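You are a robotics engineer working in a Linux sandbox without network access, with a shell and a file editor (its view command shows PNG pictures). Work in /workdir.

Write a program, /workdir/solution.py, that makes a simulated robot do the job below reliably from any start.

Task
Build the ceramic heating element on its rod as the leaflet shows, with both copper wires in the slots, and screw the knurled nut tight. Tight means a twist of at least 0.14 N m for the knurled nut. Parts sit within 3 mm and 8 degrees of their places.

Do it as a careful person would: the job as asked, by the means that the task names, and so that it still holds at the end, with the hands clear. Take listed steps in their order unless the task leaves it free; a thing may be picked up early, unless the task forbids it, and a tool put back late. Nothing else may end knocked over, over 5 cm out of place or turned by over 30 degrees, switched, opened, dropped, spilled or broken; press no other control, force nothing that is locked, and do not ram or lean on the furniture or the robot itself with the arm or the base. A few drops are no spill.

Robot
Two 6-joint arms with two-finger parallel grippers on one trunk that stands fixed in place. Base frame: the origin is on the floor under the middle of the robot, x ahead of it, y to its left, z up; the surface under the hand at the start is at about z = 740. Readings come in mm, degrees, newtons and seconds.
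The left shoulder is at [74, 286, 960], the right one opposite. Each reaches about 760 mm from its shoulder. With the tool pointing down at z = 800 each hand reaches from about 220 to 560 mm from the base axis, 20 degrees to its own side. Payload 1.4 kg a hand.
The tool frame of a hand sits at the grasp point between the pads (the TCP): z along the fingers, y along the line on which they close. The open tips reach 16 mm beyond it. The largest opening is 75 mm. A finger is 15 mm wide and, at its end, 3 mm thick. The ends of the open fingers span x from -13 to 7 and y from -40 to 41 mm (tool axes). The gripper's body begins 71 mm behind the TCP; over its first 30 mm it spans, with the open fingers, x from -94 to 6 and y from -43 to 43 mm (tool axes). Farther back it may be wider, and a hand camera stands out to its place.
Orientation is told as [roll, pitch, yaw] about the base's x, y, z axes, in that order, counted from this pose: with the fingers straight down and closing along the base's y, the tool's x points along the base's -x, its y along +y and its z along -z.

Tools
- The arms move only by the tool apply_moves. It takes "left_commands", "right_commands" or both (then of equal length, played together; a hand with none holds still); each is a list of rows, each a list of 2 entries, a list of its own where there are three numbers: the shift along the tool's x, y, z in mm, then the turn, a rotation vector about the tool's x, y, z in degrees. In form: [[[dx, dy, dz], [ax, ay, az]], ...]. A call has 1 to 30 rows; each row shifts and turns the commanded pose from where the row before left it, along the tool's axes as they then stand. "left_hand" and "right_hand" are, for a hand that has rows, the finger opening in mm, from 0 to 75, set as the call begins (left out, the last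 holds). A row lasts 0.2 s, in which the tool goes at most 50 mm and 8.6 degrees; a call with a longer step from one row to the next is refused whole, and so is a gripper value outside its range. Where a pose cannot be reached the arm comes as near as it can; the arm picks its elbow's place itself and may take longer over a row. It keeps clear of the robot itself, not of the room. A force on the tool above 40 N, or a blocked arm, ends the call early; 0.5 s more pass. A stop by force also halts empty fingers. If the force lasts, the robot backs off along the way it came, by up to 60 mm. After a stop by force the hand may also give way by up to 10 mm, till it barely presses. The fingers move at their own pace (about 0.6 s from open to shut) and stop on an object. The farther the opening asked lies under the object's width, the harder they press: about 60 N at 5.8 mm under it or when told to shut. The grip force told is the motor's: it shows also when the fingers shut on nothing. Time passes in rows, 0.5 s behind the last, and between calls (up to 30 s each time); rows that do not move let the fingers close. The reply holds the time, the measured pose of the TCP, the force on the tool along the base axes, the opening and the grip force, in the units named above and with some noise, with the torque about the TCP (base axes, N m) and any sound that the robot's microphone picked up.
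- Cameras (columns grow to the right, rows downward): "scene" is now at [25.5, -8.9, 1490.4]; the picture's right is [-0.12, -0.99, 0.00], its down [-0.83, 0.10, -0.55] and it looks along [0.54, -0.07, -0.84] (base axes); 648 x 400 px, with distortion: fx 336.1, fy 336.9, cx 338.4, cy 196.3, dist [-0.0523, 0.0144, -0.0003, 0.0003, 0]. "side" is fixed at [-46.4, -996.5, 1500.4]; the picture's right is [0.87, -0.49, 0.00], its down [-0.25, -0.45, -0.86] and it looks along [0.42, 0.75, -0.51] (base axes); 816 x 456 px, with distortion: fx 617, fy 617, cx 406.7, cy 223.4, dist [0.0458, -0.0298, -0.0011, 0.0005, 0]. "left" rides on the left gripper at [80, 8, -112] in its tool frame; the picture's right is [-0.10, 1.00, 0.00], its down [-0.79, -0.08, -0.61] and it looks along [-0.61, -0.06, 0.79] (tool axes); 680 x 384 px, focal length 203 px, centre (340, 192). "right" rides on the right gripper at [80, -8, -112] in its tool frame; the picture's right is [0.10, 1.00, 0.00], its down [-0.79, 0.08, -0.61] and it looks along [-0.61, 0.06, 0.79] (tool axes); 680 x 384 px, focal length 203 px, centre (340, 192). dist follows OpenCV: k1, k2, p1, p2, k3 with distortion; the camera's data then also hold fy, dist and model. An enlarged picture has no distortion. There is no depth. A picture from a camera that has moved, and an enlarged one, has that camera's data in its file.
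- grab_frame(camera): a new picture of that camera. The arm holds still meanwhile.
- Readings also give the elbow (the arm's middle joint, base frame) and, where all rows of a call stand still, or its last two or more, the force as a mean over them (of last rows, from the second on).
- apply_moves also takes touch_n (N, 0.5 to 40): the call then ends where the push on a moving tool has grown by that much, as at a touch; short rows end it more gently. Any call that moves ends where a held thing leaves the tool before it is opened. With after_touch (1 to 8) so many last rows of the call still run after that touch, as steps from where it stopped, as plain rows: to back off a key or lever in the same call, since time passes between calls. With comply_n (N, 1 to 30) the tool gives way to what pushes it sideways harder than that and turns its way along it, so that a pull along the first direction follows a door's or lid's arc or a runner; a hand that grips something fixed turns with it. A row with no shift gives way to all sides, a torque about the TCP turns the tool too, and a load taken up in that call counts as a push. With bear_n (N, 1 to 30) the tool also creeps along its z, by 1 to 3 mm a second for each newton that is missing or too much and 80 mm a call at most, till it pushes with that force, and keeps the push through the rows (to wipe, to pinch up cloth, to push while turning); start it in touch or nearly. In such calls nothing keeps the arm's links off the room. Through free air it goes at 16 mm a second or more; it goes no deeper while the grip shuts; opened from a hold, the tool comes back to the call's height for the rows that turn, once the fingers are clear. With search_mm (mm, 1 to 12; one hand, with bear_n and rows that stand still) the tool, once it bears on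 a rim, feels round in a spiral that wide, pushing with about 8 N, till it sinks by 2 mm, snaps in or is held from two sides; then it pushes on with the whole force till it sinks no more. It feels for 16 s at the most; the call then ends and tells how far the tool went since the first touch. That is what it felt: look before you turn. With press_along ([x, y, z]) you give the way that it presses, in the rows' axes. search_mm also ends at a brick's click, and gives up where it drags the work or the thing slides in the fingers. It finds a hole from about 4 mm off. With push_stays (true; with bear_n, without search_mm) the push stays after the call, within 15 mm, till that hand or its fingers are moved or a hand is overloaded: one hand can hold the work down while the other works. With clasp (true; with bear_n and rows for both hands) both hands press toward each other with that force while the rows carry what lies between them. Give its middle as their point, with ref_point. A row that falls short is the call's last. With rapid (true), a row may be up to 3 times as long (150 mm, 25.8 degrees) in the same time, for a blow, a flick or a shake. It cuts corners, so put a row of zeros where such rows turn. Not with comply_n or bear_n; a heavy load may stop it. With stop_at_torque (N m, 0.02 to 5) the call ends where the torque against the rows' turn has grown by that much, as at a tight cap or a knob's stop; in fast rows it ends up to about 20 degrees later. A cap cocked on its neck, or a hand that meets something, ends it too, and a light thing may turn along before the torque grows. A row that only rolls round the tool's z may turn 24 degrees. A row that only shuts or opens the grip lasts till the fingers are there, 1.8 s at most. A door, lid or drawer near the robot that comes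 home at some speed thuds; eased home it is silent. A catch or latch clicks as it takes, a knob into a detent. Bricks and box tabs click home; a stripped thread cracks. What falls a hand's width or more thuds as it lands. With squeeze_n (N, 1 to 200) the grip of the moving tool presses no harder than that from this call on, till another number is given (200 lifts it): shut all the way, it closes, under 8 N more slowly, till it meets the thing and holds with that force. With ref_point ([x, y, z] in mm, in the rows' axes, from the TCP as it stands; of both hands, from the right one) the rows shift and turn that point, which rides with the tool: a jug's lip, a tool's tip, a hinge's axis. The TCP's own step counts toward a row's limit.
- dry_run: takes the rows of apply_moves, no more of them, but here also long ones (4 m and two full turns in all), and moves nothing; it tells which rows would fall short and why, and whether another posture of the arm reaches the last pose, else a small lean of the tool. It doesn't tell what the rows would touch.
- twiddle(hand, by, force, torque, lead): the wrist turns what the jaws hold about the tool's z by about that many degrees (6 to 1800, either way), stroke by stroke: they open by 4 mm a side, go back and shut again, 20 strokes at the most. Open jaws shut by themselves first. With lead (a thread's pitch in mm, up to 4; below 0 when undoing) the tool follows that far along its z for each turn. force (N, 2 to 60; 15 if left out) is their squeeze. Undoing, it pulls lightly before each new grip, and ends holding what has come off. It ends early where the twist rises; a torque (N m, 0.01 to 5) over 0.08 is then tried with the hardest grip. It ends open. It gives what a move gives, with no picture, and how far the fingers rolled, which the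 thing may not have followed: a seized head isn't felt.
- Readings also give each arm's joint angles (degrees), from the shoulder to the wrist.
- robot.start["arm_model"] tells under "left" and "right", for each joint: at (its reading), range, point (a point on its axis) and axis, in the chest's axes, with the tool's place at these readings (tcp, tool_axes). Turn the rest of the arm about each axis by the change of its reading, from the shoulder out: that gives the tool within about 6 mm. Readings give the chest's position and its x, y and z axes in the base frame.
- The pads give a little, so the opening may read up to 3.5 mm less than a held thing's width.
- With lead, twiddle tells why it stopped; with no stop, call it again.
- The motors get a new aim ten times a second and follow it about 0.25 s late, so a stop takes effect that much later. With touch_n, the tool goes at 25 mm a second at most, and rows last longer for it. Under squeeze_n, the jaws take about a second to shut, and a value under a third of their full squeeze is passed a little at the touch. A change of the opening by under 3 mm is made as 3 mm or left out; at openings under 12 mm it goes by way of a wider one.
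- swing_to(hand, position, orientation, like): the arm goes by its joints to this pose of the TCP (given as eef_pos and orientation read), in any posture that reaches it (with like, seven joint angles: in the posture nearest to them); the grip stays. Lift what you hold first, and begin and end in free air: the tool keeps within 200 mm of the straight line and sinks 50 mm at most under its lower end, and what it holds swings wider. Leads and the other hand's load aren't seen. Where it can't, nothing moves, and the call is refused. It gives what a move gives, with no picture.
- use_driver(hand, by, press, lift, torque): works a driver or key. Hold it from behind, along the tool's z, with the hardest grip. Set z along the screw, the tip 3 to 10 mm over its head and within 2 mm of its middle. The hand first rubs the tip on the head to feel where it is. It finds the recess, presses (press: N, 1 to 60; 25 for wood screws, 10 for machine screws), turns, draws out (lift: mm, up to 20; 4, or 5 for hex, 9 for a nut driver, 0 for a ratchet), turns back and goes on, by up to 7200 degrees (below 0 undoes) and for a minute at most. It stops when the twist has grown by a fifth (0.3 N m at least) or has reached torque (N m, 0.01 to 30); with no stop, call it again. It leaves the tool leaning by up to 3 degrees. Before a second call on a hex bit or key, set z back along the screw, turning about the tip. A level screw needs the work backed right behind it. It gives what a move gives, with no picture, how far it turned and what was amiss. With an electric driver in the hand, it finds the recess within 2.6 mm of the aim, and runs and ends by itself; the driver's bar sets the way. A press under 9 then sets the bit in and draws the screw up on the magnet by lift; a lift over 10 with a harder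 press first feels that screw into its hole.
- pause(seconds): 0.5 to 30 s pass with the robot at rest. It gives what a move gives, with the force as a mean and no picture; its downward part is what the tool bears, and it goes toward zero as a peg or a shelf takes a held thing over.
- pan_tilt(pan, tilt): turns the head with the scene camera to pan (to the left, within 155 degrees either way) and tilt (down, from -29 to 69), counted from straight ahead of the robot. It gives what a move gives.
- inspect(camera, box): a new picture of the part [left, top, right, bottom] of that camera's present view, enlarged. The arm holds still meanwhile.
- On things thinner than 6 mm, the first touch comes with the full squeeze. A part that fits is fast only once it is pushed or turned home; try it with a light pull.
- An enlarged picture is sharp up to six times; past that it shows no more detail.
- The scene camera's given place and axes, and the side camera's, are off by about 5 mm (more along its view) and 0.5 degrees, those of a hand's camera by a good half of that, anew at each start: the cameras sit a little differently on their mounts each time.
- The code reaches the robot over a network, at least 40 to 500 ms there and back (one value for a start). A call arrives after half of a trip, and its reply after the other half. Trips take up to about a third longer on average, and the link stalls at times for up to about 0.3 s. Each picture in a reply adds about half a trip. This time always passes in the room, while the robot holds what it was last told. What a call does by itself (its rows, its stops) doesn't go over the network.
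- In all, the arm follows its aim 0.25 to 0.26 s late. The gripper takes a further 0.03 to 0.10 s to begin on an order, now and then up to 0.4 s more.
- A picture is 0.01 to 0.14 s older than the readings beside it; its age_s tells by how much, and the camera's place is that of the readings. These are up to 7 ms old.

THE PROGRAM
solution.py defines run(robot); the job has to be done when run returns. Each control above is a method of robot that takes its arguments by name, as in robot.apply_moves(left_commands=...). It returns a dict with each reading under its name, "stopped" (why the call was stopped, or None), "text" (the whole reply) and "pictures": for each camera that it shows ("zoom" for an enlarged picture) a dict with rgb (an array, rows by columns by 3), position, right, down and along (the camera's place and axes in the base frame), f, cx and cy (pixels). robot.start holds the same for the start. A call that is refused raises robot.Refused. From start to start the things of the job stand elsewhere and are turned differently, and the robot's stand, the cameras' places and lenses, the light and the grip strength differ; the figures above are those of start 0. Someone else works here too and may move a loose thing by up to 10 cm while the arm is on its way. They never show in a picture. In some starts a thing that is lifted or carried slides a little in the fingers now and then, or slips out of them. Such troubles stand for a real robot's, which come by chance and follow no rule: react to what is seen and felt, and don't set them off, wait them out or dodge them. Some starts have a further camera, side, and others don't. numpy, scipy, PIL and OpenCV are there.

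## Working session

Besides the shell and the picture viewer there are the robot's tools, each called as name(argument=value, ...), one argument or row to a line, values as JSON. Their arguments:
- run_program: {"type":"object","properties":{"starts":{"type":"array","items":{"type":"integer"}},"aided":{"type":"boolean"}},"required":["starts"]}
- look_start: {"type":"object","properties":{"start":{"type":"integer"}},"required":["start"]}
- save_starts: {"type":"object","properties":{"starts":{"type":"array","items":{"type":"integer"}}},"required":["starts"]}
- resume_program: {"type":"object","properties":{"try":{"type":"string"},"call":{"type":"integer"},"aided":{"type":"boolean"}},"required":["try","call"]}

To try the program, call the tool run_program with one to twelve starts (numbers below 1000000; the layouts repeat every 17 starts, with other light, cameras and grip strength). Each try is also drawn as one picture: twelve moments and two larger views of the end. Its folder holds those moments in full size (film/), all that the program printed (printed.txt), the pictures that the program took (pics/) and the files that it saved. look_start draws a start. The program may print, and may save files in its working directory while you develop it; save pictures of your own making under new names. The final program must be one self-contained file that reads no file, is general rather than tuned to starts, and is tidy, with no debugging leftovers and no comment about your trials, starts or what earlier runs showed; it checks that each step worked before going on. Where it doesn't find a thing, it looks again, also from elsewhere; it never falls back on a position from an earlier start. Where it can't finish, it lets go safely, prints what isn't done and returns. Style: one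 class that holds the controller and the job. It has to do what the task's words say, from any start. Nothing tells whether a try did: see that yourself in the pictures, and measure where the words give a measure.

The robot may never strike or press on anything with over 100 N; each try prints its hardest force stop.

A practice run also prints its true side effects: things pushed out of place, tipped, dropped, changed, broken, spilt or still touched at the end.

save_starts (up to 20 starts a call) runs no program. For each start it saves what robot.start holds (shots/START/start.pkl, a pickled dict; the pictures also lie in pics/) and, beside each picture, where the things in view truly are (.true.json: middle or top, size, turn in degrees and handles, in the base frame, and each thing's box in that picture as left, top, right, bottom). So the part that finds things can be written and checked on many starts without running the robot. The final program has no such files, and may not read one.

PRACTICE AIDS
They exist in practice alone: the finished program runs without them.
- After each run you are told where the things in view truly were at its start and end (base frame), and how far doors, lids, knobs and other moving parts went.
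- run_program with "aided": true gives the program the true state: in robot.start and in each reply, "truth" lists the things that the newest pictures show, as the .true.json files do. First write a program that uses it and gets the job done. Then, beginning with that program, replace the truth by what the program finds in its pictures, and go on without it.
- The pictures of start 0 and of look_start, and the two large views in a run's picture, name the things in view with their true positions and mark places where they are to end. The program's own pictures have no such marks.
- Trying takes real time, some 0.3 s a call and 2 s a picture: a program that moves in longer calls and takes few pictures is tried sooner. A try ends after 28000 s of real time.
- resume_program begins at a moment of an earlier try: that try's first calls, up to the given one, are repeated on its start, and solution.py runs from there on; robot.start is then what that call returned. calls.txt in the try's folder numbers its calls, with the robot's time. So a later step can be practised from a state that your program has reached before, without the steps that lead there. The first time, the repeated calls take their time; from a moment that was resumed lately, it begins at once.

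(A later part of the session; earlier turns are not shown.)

View /workdir/pics/slip_050.png

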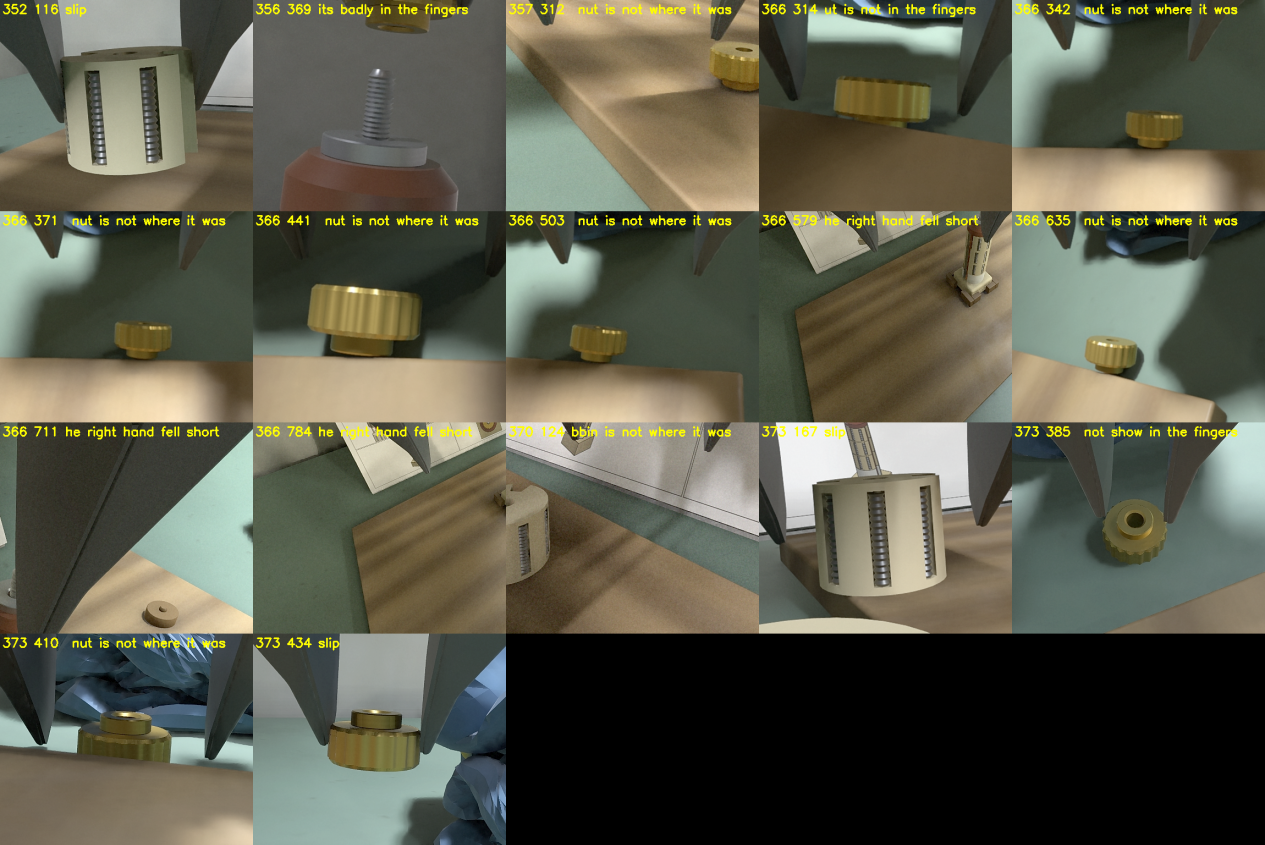

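```bash
cd /workdir && ls && ls dev | head -100 && cmp solution.py bak/final_c.py && echo same && cat dev/p6_stack.py
```

```text
bak
blob.py
data
dev
ev.sh
final.py
mk.sh
mos.py
out.txt
pics
runs
seg.py
shots
solution.py
start0
base.py
blob.py
cal.py
callpics.py
chk.py
drop.py
e1.py
e10.py
e11.py
e12.py
e13.py
e14.py
e15.py
e2.py
e3.py
e30.py
e4.py
e5.py
e6.py
e7.py
e8.py
e9.py
ed.py
endpics.py
fake.py
first.py
full.py
gauged_old.txt
glue.py
kin.py
lib.py
logs.py
p1_geom.py
p2_arm.py
p3_vision.py
p4_control.py
p5_survey.py
p6_stack.py
p7_nut.py
p9_run.py
rodset.py
slippics.py
spy.py
t1.py
t10.py
t11.py
t12.py
t13.py
t14.py
t15.py
t16.py
t17.py
t18.py
t19.py
t2.py
t20.py
t21.py
t22.py
t23.py
t24.py
t25.py
t26.py
t27.py
t28.py
t29.py
t3.py
t30.py
t31.py
t32.py
t33.py
t34.py
t35.py
t36.py
t37.py
t38.py
t39.py
t4.py
t40.py
t41.py
t42.py
t43.py
t44.py
t45.py
t46.py
t47.py
t48.py
t49.py
t5.py
t50.py
t51.py
t52.py
t53.py
t54.py
t55.py
t56.py
t57.py
t58.py
t59.py
t6.py
t60.py
same

    # ------------------------------------------------------------ choosing a grasp

    def hover(self, head, kind, gap):
        """Pose of a part whose underside is `gap` mm above the rod's tip."""
        return head @ frame(UP * (gap + kind.height / 2))

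    def threading_options(self, hand, kind, grips):
        """For each pose of the part in the tool: its best turn on the rod, and the cost of that."""
        grips = np.reshape(grips, (-1, 4, 4))
        holds = np.linalg.inv(grips)
        facing = self.outward(hand, self.head[:3, 3]) + 30 * (kind is NUT)
        yaws = np.degrees(np.arctan2(holds[:, 1, 2], holds[:, 0, 2])) + heading(self.head[:3, 0])
        turns = 180 * np.round((facing - yaws) / 180) if kind.slots else wrapped(facing - yaws)
        holds = np.array([spin(degrees) for degrees in turns]) @ holds
        room = np.min([solve(self.arms[hand], self.hover(self.head, kind, gap) @ holds)[1]
                       for gap in (30, -bare_rod(self.stacked))], 0)
        lean = np.degrees(np.arccos(np.clip(-holds[:, 2, 2], -1, 1)))
        roll = np.degrees(np.arcsin(np.clip(np.abs(holds[:, 2, 1]), 0, 1)))
        fall = bare_rod(self.stacked) - kind.height / 2 - headroom(grips)
        cost = strain(room) + (np.abs(lean - 46) + roll + np.clip(fall - 16, 0, 12)) / 8
        if kind.slots:
            slant = np.abs(wrapped(yaws - heading(self.head[:3, 1]), 180))
            cost += np.interp(slant, [0, 20, 32, 45, 52, 58], [0.8, 0, 0, 1.5, 4, 9], right=np.inf)
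        fits = (room > 1) & (lean > 27) & (lean < 65) & (roll < 20) & (holds[:, 2, 0] < 0)
        return turns, np.where(fits, cost, np.inf)

    def free_spot(self, hand, ignore):
        """A place on the board that has room round it and suits the hand."""
        spots = place(self.head, [(x, y, -HEAD_HEIGHT) for x in range(-220, 221, 20) for y in range(-80, 81, 20)])
        shoulder = self.arms[hand].points[0] * [1, 1, 0]
        lanes = spots[:, None] + unit(shoulder - spots * [1, 1, 0])[:, None] * np.array([[0], [60], [120]])
        things = [*self.columns(ignore), (self.head[:3, 3], length(SLABS[2, :2]))]
        room = np.min([length(lanes[..., :2] - top[:2]) - radius for top, radius in things], 0)
        room = (room + [0, 15, 15]).min(1)
        return spots[np.argmax(np.minimum(room, 75) - 0.15 * length(spots[:, :2] - shoulder[:2] - [430, 0]))]

    def resting_options(self, hand, kind, grips, ignore=None):
        """For each pose of the part in the tool: the best tool pose to set it down from, and its cost.

        Best is upright, or so near it that it rocks upright, with the slots across the arm's way;
        else on its side, with its top toward the arm.
        """
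        spot, rock = self.free_spot(hand, ignore), 12 if kind is NUT else 28
        outward = self.outward(hand, spot)
        owners, poses, costs = [], [], []
        for number, grip in enumerate(grips):
            upright = np.degrees(np.arctan2(-grip[0, 2], -grip[2, 2]))
            for tilt, yaw in product((0, 90, 180, 270), outward + np.arange(-90, 91, 15)):
                lean = wrapped(upright + tilt)
                askew = 0 if tilt % 180 else np.clip(np.clip(lean, -25, 50) - lean, -rock, rock)
                if not -52 < lean + askew < 60:
                    continue
                axes = tool_axes(yaw, lean + askew)
                part = frame(axes=axes) @ grip
                if tilt % 180:
                    astray = abs(wrapped(heading(-part[:3, 2]) - outward, 180 if kind.flips else 360))
                    costs.append(10 + np.interp(astray, [30, 90, 180], [0, 6, 30]))
                else:
                    astray = kind.slots * abs(wrapped(heading(part[:3, 1]) - outward, 180))
                    costs.append(np.interp(astray, [25, 60, 90], [0, 2, 8]) + 40 * (tilt > 0 and not kind.flips))
                poses.append(frame(spot + UP * extent(kind, part)[1] - part[:3, 3], axes))
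                owners.append(number)
        poses, owners = np.array(poses), np.array(owners)
        tips, body, around = self.clearance(poses, 2 * kind.radius + 14, ignore)
        room = np.minimum(solve(self.arms[hand], poses)[1], solve(self.arms[hand], frame(45 * UP) @ poses)[1])
        costs = costs + strain(room) + 50 * (room < 3)
        costs += np.maximum(0, 12 - body) / 2 + np.maximum(0, -tips) + np.maximum(0, 20 - around) / 5
        best = [np.argmin(np.where(owners == number, costs, np.inf)) for number in range(len(grips))]
        return poses[best], costs[best]

    def grasps(self, hand, part):
        """Tool poses that pinch the part across its axis without touching anything else, and their costs."""
        kind, axis = part.kind, part.pose[:3, 2]
        middle = place(part.pose, kind.waist * UP)
        poses, costs = [], []
        for yaw, lean in product(self.outward(hand, middle) + np.arange(-90, 91, 6), (0, 12, 24, 34, 42, 46, 50, 55)):
            level = tool_axes(yaw, lean)
            across = np.cross(axis, level[:, 2])
            across = unit(across) * np.sign(across @ level[:, 1]) if length(across) > 0.15 else level[:, 1]
            if abs(across @ axis) < 0.05 and abs(across[2]) < 0.65:
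                axes = np.c_[np.cross(across, level[:, 2]), across, level[:, 2]]
                poses += [frame(middle - axes @ point, axes) for point in GRIP_POINTS]
                costs += [2 * abs(across[2]) + shallow for shallow in (0.0, 0.5, 2.5)]
        poses, costs = np.array(poses), np.array(costs)
        tips, body, around = self.clearance(poses, 2 * kind.radius + 18, part)
        room = np.minimum(*(solve(self.arms[hand], [above(pose, rise) for pose in poses])[1] for rise in (0, 45)))
        sight = middle + ((poses @ self.mounts[hand])[:, None, :3, 3] - middle) * np.array([[0.3], [0.5], [0.7]])
        screened = np.maximum(0, 8 - self.distances(sight + 5 * UP, part).min(1))
        costs += strain(room) + np.maximum(0, 16 - body) / 3 + 2 * np.maximum(0, 2 - tips)
        costs += np.maximum(0, 20 - around) / 5 + screened / 3
        for failed in self.failed_grasps:
            if length(failed.tool[:3, 3] - middle) < 30:
                costs += 3 * (poses[:, :3, 2] @ failed.tool[:3, 2] > 0.95) + 2 * (failed.hand == hand)
        usable = (tips > -1.5) & (body > 5) & (room > 0)
        return poses[usable], costs[usable]

    def plans(self, part):
        """Ways to take the part: `direct` ones lead on to the rod, the others to a better place to lie."""
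        found = []
        grasps = {hand: self.grasps(hand, part) for hand in HANDS}
        for direct, (hand, (poses, costs)) in product((True, False), grasps.items()):
            if not len(poses) or not direct and any(plan.direct and plan.cost < REGRASP_COST for plan in found):
                continue
            for lie in [part.pose, part.pose @ FLIP][:1 + (direct and part.kind.flips)]:
                grips = np.linalg.inv(poses) @ lie
                after = (self.threading_options(hand, part.kind, grips)[1] if direct
                         else self.resting_options(hand, part.kind, grips, part)[1] + REGRASP_COST)
                found += [Record(part=part, hand=hand, lie=lie, tool=tool, cost=cost, direct=direct)
                          for tool, cost in zip(poses, costs + after) if cost < 60]
        return found

    def choose_plan(self, kind):
        """The cheapest way to take a part of this kind that the arm can really follow."""
        plans = [plan for part in self.known(kind) for plan in self.plans(part)]
        if not plans:
            raise RuntimeError(f"no {kind.name} that can be grasped is in sight")
        refused = []
        for plan in sorted(plans, key=lambda option: option.cost):
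            if all(hand != plan.hand or length(difference(plan.tool, tool)) > 12 for hand, tool in refused):
                if self.can_reach(plan.hand, self.raised(plan.hand, plan.tool, self.head[2, 3]), plan.tool):
                    return plan
                refused.append((plan.hand, plan.tool))
        raise RuntimeError(f"the {kind.name} is out of reach")

    # ------------------------------------------------------------ picking and setting down

    def find(self, hand, kind, expected, reach, span, doubt, unsure=False):
        """Find a part near its expected pose with a hand camera. If `unsure`, try its look-alike poses too."""
        view = self.look(hand, expected[:3, 3], span)
        fit = locate(view, kind.model, [expected], reach, doubt)
        fit = outdo(view, kind, fit, doubt) if unsure else fit
        self.note_sight(hand, kind, expected, reach, view, fit)
        if fit.score < SEEN:
            raise RuntimeError(f"the {kind.name} is not where it was")
        return Record(pose=keep_turn(kind, fit.pose, expected), view=view)

    def note_sight(self, *a): pass

    def go_to_part(self, kind):
        """Bring a hand over a part of this kind. Gives the plan, once the hand's camera bears it out, and the fit."""
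        for _ in range(4):
            plan = self.choose_plan(kind)
            hand, part = plan.hand, plan.part
            self.failed_grasps.append(plan)
            self.park(other(hand))
            self.travel(hand, above(plan.tool, 45), 2 * kind.radius + 20)
            self.not_found.append(part)
            fit = self.find(hand, kind, plan.lie, 30, 95, (20, 5), unsure=True)
            self.not_found.pop()
            tool = fit.pose @ inverse(plan.lie) @ plan.tool
            room = solve(self.arms[hand], [tool, above(tool, 45)])[1].min()
            if length(difference(fit.pose, plan.lie)[3:]) < 14 and room > -3:
                return plan, fit
            part.pose = levelled(kind, nudged(fit.pose, UP * (part.pose[2, 3] - fit.pose[2, 3])))
        raise RuntimeError(f"the hands find no hold on the {kind.name}")

    def close_in(self, plan, fit, height, slack):
        """Bring the open hand, by sight, to within `slack` mm of a pose `height` mm above its grasp.

        Gives the last fit, with the distance that is left as its `miss`.
        """
        hand, hold = plan.hand, inverse(plan.lie) @ plan.tool
        for _ in range(3):
            arrived = self.settle(hand, above(fit.pose @ hold, height), 0.65 * slack, 0.7 * slack)
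            fit = self.find(hand, plan.part.kind, fit.pose, 8, 60, (5, 2))
            error = difference(self.tool(hand), above(fit.pose @ hold, height))
            fit.miss = max(length(error[:2]), abs(error[2]))
            if fit.miss < slack or not arrived:
                break
        return fit

    def pick(self, plan, fit):
        """Centre the fingers over a part, lower them round it, take it up, and check that it came along."""
        hand, kind = plan.hand, plan.part.kind
        clear = extent(kind, fit.pose)[1] + 14
        for _ in range(3):
            self.move(hand, above(fit.pose @ inverse(plan.lie) @ plan.tool, clear + 8), pace=12)
            fit = self.close_in(plan, fit, clear, 4.5)
            free_sag = self.sag[hand].copy()
            fit = self.close_in(plan, fit, 0, 2)
            if fit.miss < 4.5:
                break
            self.sag[hand] = free_sag
        else:
            raise RuntimeError(f"the hand does not get to the {kind.name}")
        self.fingers(hand, 0, squeeze_n=40 if kind is WASHER else 22)
        self.load = Record(hand=hand, kind=kind, grip=inverse(fit.view.tool) @ fit.pose,
                           ground=fit.pose[2, 3] - plan.lie[2, 3])
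        self.loose = [part for part in self.loose if part is not plan.part]
        self.move(hand, nudged(self.aim[hand], 55 * UP), pace=12)
        self.check_load(unsure=not kind.flips)
        self.failed_grasps.pop()

    def holds_load(self):
        return self.load is not None and self.gap(self.load.hand) > 2 * self.load.kind.radius - 8

    def check_load(self, unsure=False):
        """Measure anew how the part sits in the fingers. If `unsure`, try its look-alike poses too."""
        hand, kind = self.load.hand, self.load.kind
        if not self.holds_load():
            raise RuntimeError(f"the {kind.name} is not in the fingers")
        view = self.look(hand, place(self.tool(hand), self.load.grip[:3, 3]), 58)
        expected = view.tool @ self.load.grip
        depth = 0.1 if kind is WASHER else 3  # the pads hide the washer's width, and with it its distance
        fit = locate(view, kind.model, [expected], 8, (5, 4, depth))
        if fit.score < SEEN + 0.1:
            pivoted = [nudged(expected, degrees=view.tool[:3, 1] * degrees) for degrees in range(-40, 41, 8)]
            wider = locate(view, kind.model, pivoted, 14, (8, 6, depth), 8)
            wider = refine(view, kind.model, wider.pose, (5, 4, depth))
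            fit = wider if wider.score > fit.score + 0.05 else fit
        fit = outdo(view, kind, fit, (5, 4, depth)) if unsure else fit
        self.note_sight(hand, kind, expected, 8, view, fit)
        unmoved = length(difference(fit.pose, expected)[:3]) < 2
        if fit.score < SEEN - 0.14 * unmoved:
            raise RuntimeError(f"the {kind.name} does not show in the fingers")
        self.load.grip = inverse(view.tool) @ keep_turn(kind, fit.pose, expected)

    def lower(self, hand, way, step):
        """Go down by `way` mm, or until the hand no longer follows. Tells whether it got there."""
        floor = self.tool(hand)[2, 3] - way
        while self.tool(hand)[2, 3] > floor + 2:
            before = self.tool(hand)[2, 3]
            drop = np.clip(before - floor, 5, step)
            self.move(hand, nudged(self.aim[hand], -drop * UP), pace=6)
            if before - self.tool(hand)[2, 3] < drop / 3:
                return False
        return True

    def release(self, hand, opening):
        self.load = None
        self.fingers(hand, opening)

    def set_down(self):
        """Put the held part on a free place of the board."""
        hand, kind = self.load.hand, self.load.kind
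        tool = nudged(self.resting_options(hand, kind, [self.load.grip])[0][0], UP * self.load.ground)
        self.travel(hand, nudged(tool, 45 * UP))
        self.move(hand, nudged(tool, 18 * UP), pace=10)
        self.lower(hand, self.tool(hand)[2, 3] - tool[2, 3] + 7, 6)
        self.move(hand, nudged(self.aim[hand], 2 * UP))
        self.release(hand, 2 * kind.radius + 14)
        self.move(hand, nudged(self.aim[hand], 55 * UP), pace=12)

    # ------------------------------------------------------------ threading

    def rod_view(self, hand, tip, shown, margin):
        """A picture of the top `shown` mm of the rod, in which the held part counts as a screen."""
        view = self.look(hand, tip - UP * shown / 2, shown + 2 * margin)
        if self.load is not None:
            view.screens = [(partial(inside, self.load.kind.model[0]), view.tool @ self.load.grip)]
        return view

    def sight_rod(self, hand, expected, reach):
        """Fit of the head's pose as the hand's camera has it."""
        model, doubt = stack_model(self.stacked), 4 if reach > 10 else 1
        view = self.rod_view(hand, expected[:3, 3], bare_rod(self.stacked) + 20 if self.stacked else 110, reach + 3)
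        rolls = (-4, -2, 0, 2, 4) if reach > 10 else (0,)
        guesses = [nudged(expected, degrees=view.axes[2] * roll) for roll in rolls]
        fit = locate(view, model, guesses, reach, (8, doubt, max(12, reach / 2)), 6)
        guesses = [nudged(fit.pose, degrees=UP * yaw) for yaw in (doubt + 1) * np.linspace(-1.5, 1.5, 5)]
        fit = max((locate(view, model, [guess], 2.5 * doubt, (6, 3), 1) for guess in guesses), key=score_of)
        fit = refine(view, model, fit.pose, (10, 6), (3, 2, 2, 2))
        self.note_rod(view, model, fit)
        return fit

    def sight_tip(self, hand, head):
        """The head's pose, made exact at the rod's tip from a close picture."""
        bare = bare_rod(self.stacked)
        view, model = self.rod_view(hand, head[:3, 3], min(bare, 40), 8), head_model(min(bare, 50))
        fit = locate(view, model, [head], 3, (3, 0.1, 0.1))
        self.note_rod(view, model, fit)
        return fit.pose if fit.score > 0.3 else head

    def note_rod(self, *a): pass

    def over_rod(self, head, gap):
        """The tool pose that holds the part's underside `gap` mm above the rod's tip."""
        turns, costs = self.threading_options(self.load.hand, self.load.kind, self.load.grip)
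        if np.isinf(costs[0]):
            raise RuntimeError(f"the {self.load.kind.name} sits badly in the fingers")
        return self.hover(head, self.load.kind, gap) @ spin(turns[0]) @ inverse(self.load.grip)

    def underside(self, head):
        """Middle of the held part's underside, from the rod's tip."""
        pose = inverse(head) @ self.tool(self.load.hand) @ self.load.grip
        return place(pose, -UP * self.load.kind.height / 2)

    def thread(self):
        """Bring the held part's hole over the rod's tip and on to it. Gives the head's pose as seen."""
        hand, head = self.load.hand, self.head
        self.travel(hand, self.over_rod(head, 32))
        for lift in (0, 12, 24):
            if lift:
                self.move(hand, self.over_rod(head, 32 + lift), pace=8)
            self.check_load()
            fit = self.sight_rod(hand, head, 24 + lift / 2)
            if fit.score > SEEN:
                break
        else:
            raise RuntimeError("the rod does not show")
        head = fit.pose
        for beyond in (-0.4, -1, 1, -2.5, 2.5, -4, 4):
            self.move(hand, self.over_rod(head, 19), pace=6)
            self.settle(hand, self.over_rod(head, 11), 1.8, 2.5)
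            self.check_load()
            fit = self.sight_rod(hand, head, 5)
            head = self.sight_tip(hand, fit.pose if fit.score > SEEN else head)
            ahead = unit(self.tool(hand)[:3, 2] * [1, 1, 0])
            self.settle(hand, nudged(self.over_rod(head, 6), ahead * beyond), 0.6, 2.5)
            if self.enter(head):
                return head
            self.move(hand, nudged(self.aim[hand], 20 * UP), pace=6)
        raise RuntimeError(f"the {self.load.kind.name} does not go on the rod")

    def enter(self, head):
        """Dip the held part on to the rod. False if it meets the tip instead."""
        hand, kind, before = self.load.hand, self.load.kind, self.load.grip
        for attempt in range(3):
            self.dip(hand, *((4, 0) if attempt else (self.underside(head)[2] + 7,)))
            if kind is NUT and attempt == 1:
                self.twist_load(-60)
            self.check_load()
            shift = difference(self.load.grip, before)
            if length(shift[:3]) > 3 or angle(self.load.grip[:3, 2], before[:3, 2]) > 7:
                return False
            if self.underside(head)[2] < -3.5 and (attempt or kind is not NUT):
                return length(self.underside(head)[:2]) < 6 + 4 * (kind is NUT)
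        return False

    def twist_load(self, degrees):
        """Turn the held part about its own axis."""
        hand, part = self.load.hand, self.aim[self.load.hand] @ self.load.grip
        self.lead(hand, [pose @ inverse(self.load.grip) for pose in route([part, part @ spin(degrees)], 30)])

    def slide_home(self, head):
        """Lower the threaded part over the wires to just above its seat, or till the rod's tip nears the palm."""
        hand, kind = self.load.hand, self.load.kind
        if kind.slots:
            self.lower(hand, self.underside(head)[2] + WIRE_DROP - 6, 30)
            self.lower(hand, self.underside(head)[2] + WIRE_DROP + 10, 10)
            for degrees in (7, -14, 21, -28, 0):
                if self.underside(head)[2] < -WIRE_DROP - 4:
                    break
                if not degrees:
                    raise RuntimeError(f"the {kind.name}'s slots do not meet the wires")
                self.twist_load(degrees)
        fingertip = place(inverse(head) @ self.tool(hand), [7, 0, 16])[2]
        to_seat = min(self.underside(head)[2], fingertip) + bare_rod(self.stacked) - 3
        to_palm = self.underside(head)[2] + kind.height / 2 + headroom(self.load.grip)
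        self.lower(hand, min(to_seat, to_palm), 30)

    def withdraw(self, hand):
        """Draw the open fingers back from the rod."""
        back = -unit(self.tool(hand)[:3, 2] * [1, 1, 0])
        self.move(hand, nudged(self.aim[hand], 45 * back + 20 * UP), pace=15)

    def mount(self, kind):
        """Put a part of this kind on the rod, or else where it can be grasped better."""
        if not self.known(kind):
            self.survey(kind)
        plan, fit = self.go_to_part(kind)
        self.pick(plan, fit)
        if self.threading_options(plan.hand, kind, self.load.grip)[1][0] > (60 if plan.direct else 4):
            self.set_down()
            return
        head = self.thread()
        if kind is not NUT:
            self.slide_home(head)
        self.release(plan.hand, 2 * kind.radius + 25)
        self.withdraw(plan.hand)
        self.shift_arm(plan.hand, (self.head[:3, 3] - head[:3, 3]) / 2)
```

```bash
cd /workdir && cat dev/p5_survey.py
```

```text
    # ------------------------------------------------------------ finding the kit

    def face_table(self):
        """Take both hands out of the scene camera's way."""
        for hand in HANDS:
            self.park(hand)

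    def find_head(self):
        """The head stands in the middle of the kit's board, with its wires along the board."""
        self.face_table()
        for pan, tilt in ((0, 55), (0, 45), (20, 55), (-20, 55)):
            self.call("pan_tilt", pan=pan, tilt=tilt)
            self.lenses["scene"] = view_of(self.call("grab_frame", camera="scene")["pictures"]["scene"])
            board = find_board(self.look("scene", MAP.mean((0, 1)) + UP * TABLE_HEIGHT, 800))
            if board.score > 0.13:
                self.head = nudged(board.pose, UP * HEAD_HEIGHT)
                return
        raise RuntimeError("the kit's board is not in sight")

    def calibrate(self, hand):
        """Let the hand's camera look at its own fingertips, to learn how far it sits off its given place."""
        shifts = []
        for opening in (64, 52, 40, 58, 46):
            self.fingers(hand, opening)
            view = self.look(hand, place(self.tool(hand), GRIP_POINTS[0]), 58)
            guesses = [view.tool, nudged(view.tool, 3 * view.axes[2])]
            fit = locate(view, fingertips(self.gap(hand)), guesses, 15, (20, 1, 30), 6)
            if fit.score > 0.5:
                shift = place(inverse(view.tool), fit.pose[:3, 3])
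                if any(length(shift - earlier) < 1.5 for earlier in shifts):
                    self.arms[hand].squint += shift
                    self.mounts[hand] = nudged(self.mounts[hand], -shift)
                    return
                shifts.append(shift)

    def align(self, hand):
        """Let the hand's camera look at the bare rod, to learn how far the arm's readings are off."""
        self.park(other(hand))
        for aside in (15, 30, 0):
            yaw = heading(self.head[:3, 1]) - aside * SIDE[hand]
            self.travel(hand, frame(self.head[:3, 3] + polar(-80, np.radians(yaw), 30), tool_axes(yaw, 35)))
            self.calibrate(hand)
            self.fingers(hand, 75)
            fit = self.sight_rod(hand, self.head, 45)
            if fit.score > SEEN:
                self.shift_arm(hand, self.head[:3, 3] - fit.pose[:3, 3])
                return

    def survey(self, wanted):
        """Find the loose parts. While the wanted kind does not show, look from other places too."""
        self.face_table()
        self.loose = []
        middle = self.head[:3, 3] - UP * HEAD_HEIGHT
        overview = self.look("scene", middle, 800)
        leads = self.search("scene", overview, changed_spots(overview, self.first_overview or overview))
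        if self.first_overview is None:
            self.first_overview = overview
            self.mark_posts()
        for (back, aside), hand in product(((130, 190), (60, 110)), HANDS):
            if self.known(wanted):
                return
            self.park(other(hand))
            spot = self.head[:3, 3] + [-back, aside * SIDE[hand], 70]
            self.travel(hand, frame(spot, tool_axes(heading(middle - spot) / 2, 10)), 75)
            leads += self.search(hand, self.look(hand, middle, 2000), [])
        if not self.known(wanted):
            self.loose += sorted((part for part in leads if part.kind is wanted), key=score_of)[-1:]

    def known(self, kind):
        return [part for part in self.loose if part.kind is kind]

    def missing(self, kind):
        """How many parts of this kind are neither on the rod nor known on the table."""
        return sum(due is kind for due in ORDER[self.stacked:]) - len(self.known(kind))

    def is_taken(self, spot, margin):
        """Whether the head or a known part stands at this spot."""
        things = [(self.head, 22), *((part.pose, part.kind.radius) for part in self.loose)]
        return any(length(pose[:2, 3] - spot[:2]) < radius + margin for pose, radius in things)

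    def search(self, camera, overview, changed):
        """Look closely at the changed spots, then at the round ones, until no part is missing.

        Gives the leads: fits that are too poor to count while there may be better ones.
        """
        views, doubtful = [], []
        margin = 6 if camera == "scene" else 25
        stack = place(self.head, np.outer(np.linspace(bare_rod(self.stacked), HEAD_HEIGHT, 20), -UP))
        changed = [spot for spot in changed if self.elbow_room(spot) > -40]
        for spot in changed + [spot for spot in round_spots(overview) if self.elbow_room(spot) > -10 - margin]:
            kinds = [kind for kind in KINDS if self.missing(kind) > 0]
            hidden = length(np.cross(stack - overview.eye, unit(spot - overview.eye))).min() < 16 + margin
            if hidden or not kinds or self.is_taken(spot, margin):
                continue
            if not any(shows(view, spot, 42) for view in views):
                views.append(balanced(self.look(camera, spot, 180), self.head))
            view = next((view for view in views if shows(view, spot, 42)), views[-1])
            fits = [recognise(view, kind, spot, 24) for kind in kinds if has_tint(view, kind, spot, 20)]
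            if not fits:
                continue
            part = max(fits, key=score_of)
            self.note_fit(view, part, spot)
            part.pose, part.camera = self.at_rest(part.kind, part.pose, view.eye), camera
            middle = part.pose[:3, 3]
            if self.is_taken(middle, margin) or self.elbow_room(middle) < -15:
                continue
            part.score -= 0.15 * sum(earlier.camera == camera and length(earlier.pose[:3, 3] - middle) < 30
                                     for earlier in self.not_found)
            (self.loose if part.score > SURE else doubtful).append(part)
            part.score += 0.15 * any(length(np.cross(new - view.eye, unit(middle - view.eye))) < 10 for new in changed)
        for part in sorted(doubtful, key=score_of, reverse=True):
            if part.score > 0.48 and self.missing(part.kind) > 0 and not self.is_taken(part.pose[:3, 3], margin):
                self.loose.append(part)
        return [part for part in doubtful if part.score > 0.3 and not self.is_taken(part.pose[:3, 3], margin)]

    def note_fit(self, *a): pass

    def at_rest(self, kind, pose, eye):
        """The pose moved along the line of sight until the part rests on the board, a post or the table."""
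        pose = levelled(kind, pose)
        sight, high = pose[:3, 3] - eye, extent(kind, pose)[1]
        on_table, on_board, on_post = (nudged(pose, sight * (TABLE_HEIGHT + ground + high - pose[2, 3]) / sight[2])
                                       for ground in (0, BOARD[2], BOARD[2] + POST_HEIGHT))
        beyond = (np.abs(place(inverse(self.head), on_board[:3, 3])[:2]) - BOARD[:2]).max()
        if beyond > (-15 if 0.2 < abs(pose[2, 2]) < 0.99 else 3):
            return on_table
        return on_post if any(length(post[:2] - on_post[:2, 3]) < 8 for post in self.posts) else on_board

    def mark_posts(self):
        """The disc and the washer wait on low posts."""
        for part in self.loose:
            if part.kind is DISC or part.kind is WASHER:
                sight = part.pose[:3, 3] - self.lenses["scene"].eye
                part.pose = nudged(part.pose, sight * POST_HEIGHT / sight[2])
                self.posts.append(part.pose[:3, 3])

    def is_on_rod(self, kind):
        """Whether the scene camera shows the part in the next place on the rod."""
        self.face_table()
        seat = self.head @ frame(UP * (kind.height / 2 - bare_rod(self.stacked) + 4 * (kind is NUT)))
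        view = balanced(self.look("scene", seat[:3, 3], 150), self.head)
        view.screens = [(partial(inside, head_model(bare_rod(self.stacked))[0]), self.head)]
        fit = best_stance(view, kind, seat, (0,), 22)
        offset = length(np.cross(fit.pose[:3, 3] - seat[:3, 3], unit(seat[:3, 3] - view.eye)))
        self.note_seat(view, fit, seat, offset)
        return fit.score > 0.27 and offset < 8.5 and abs(fit.pose[2, 2]) > 0.9

    def note_seat(self, *a): pass
```

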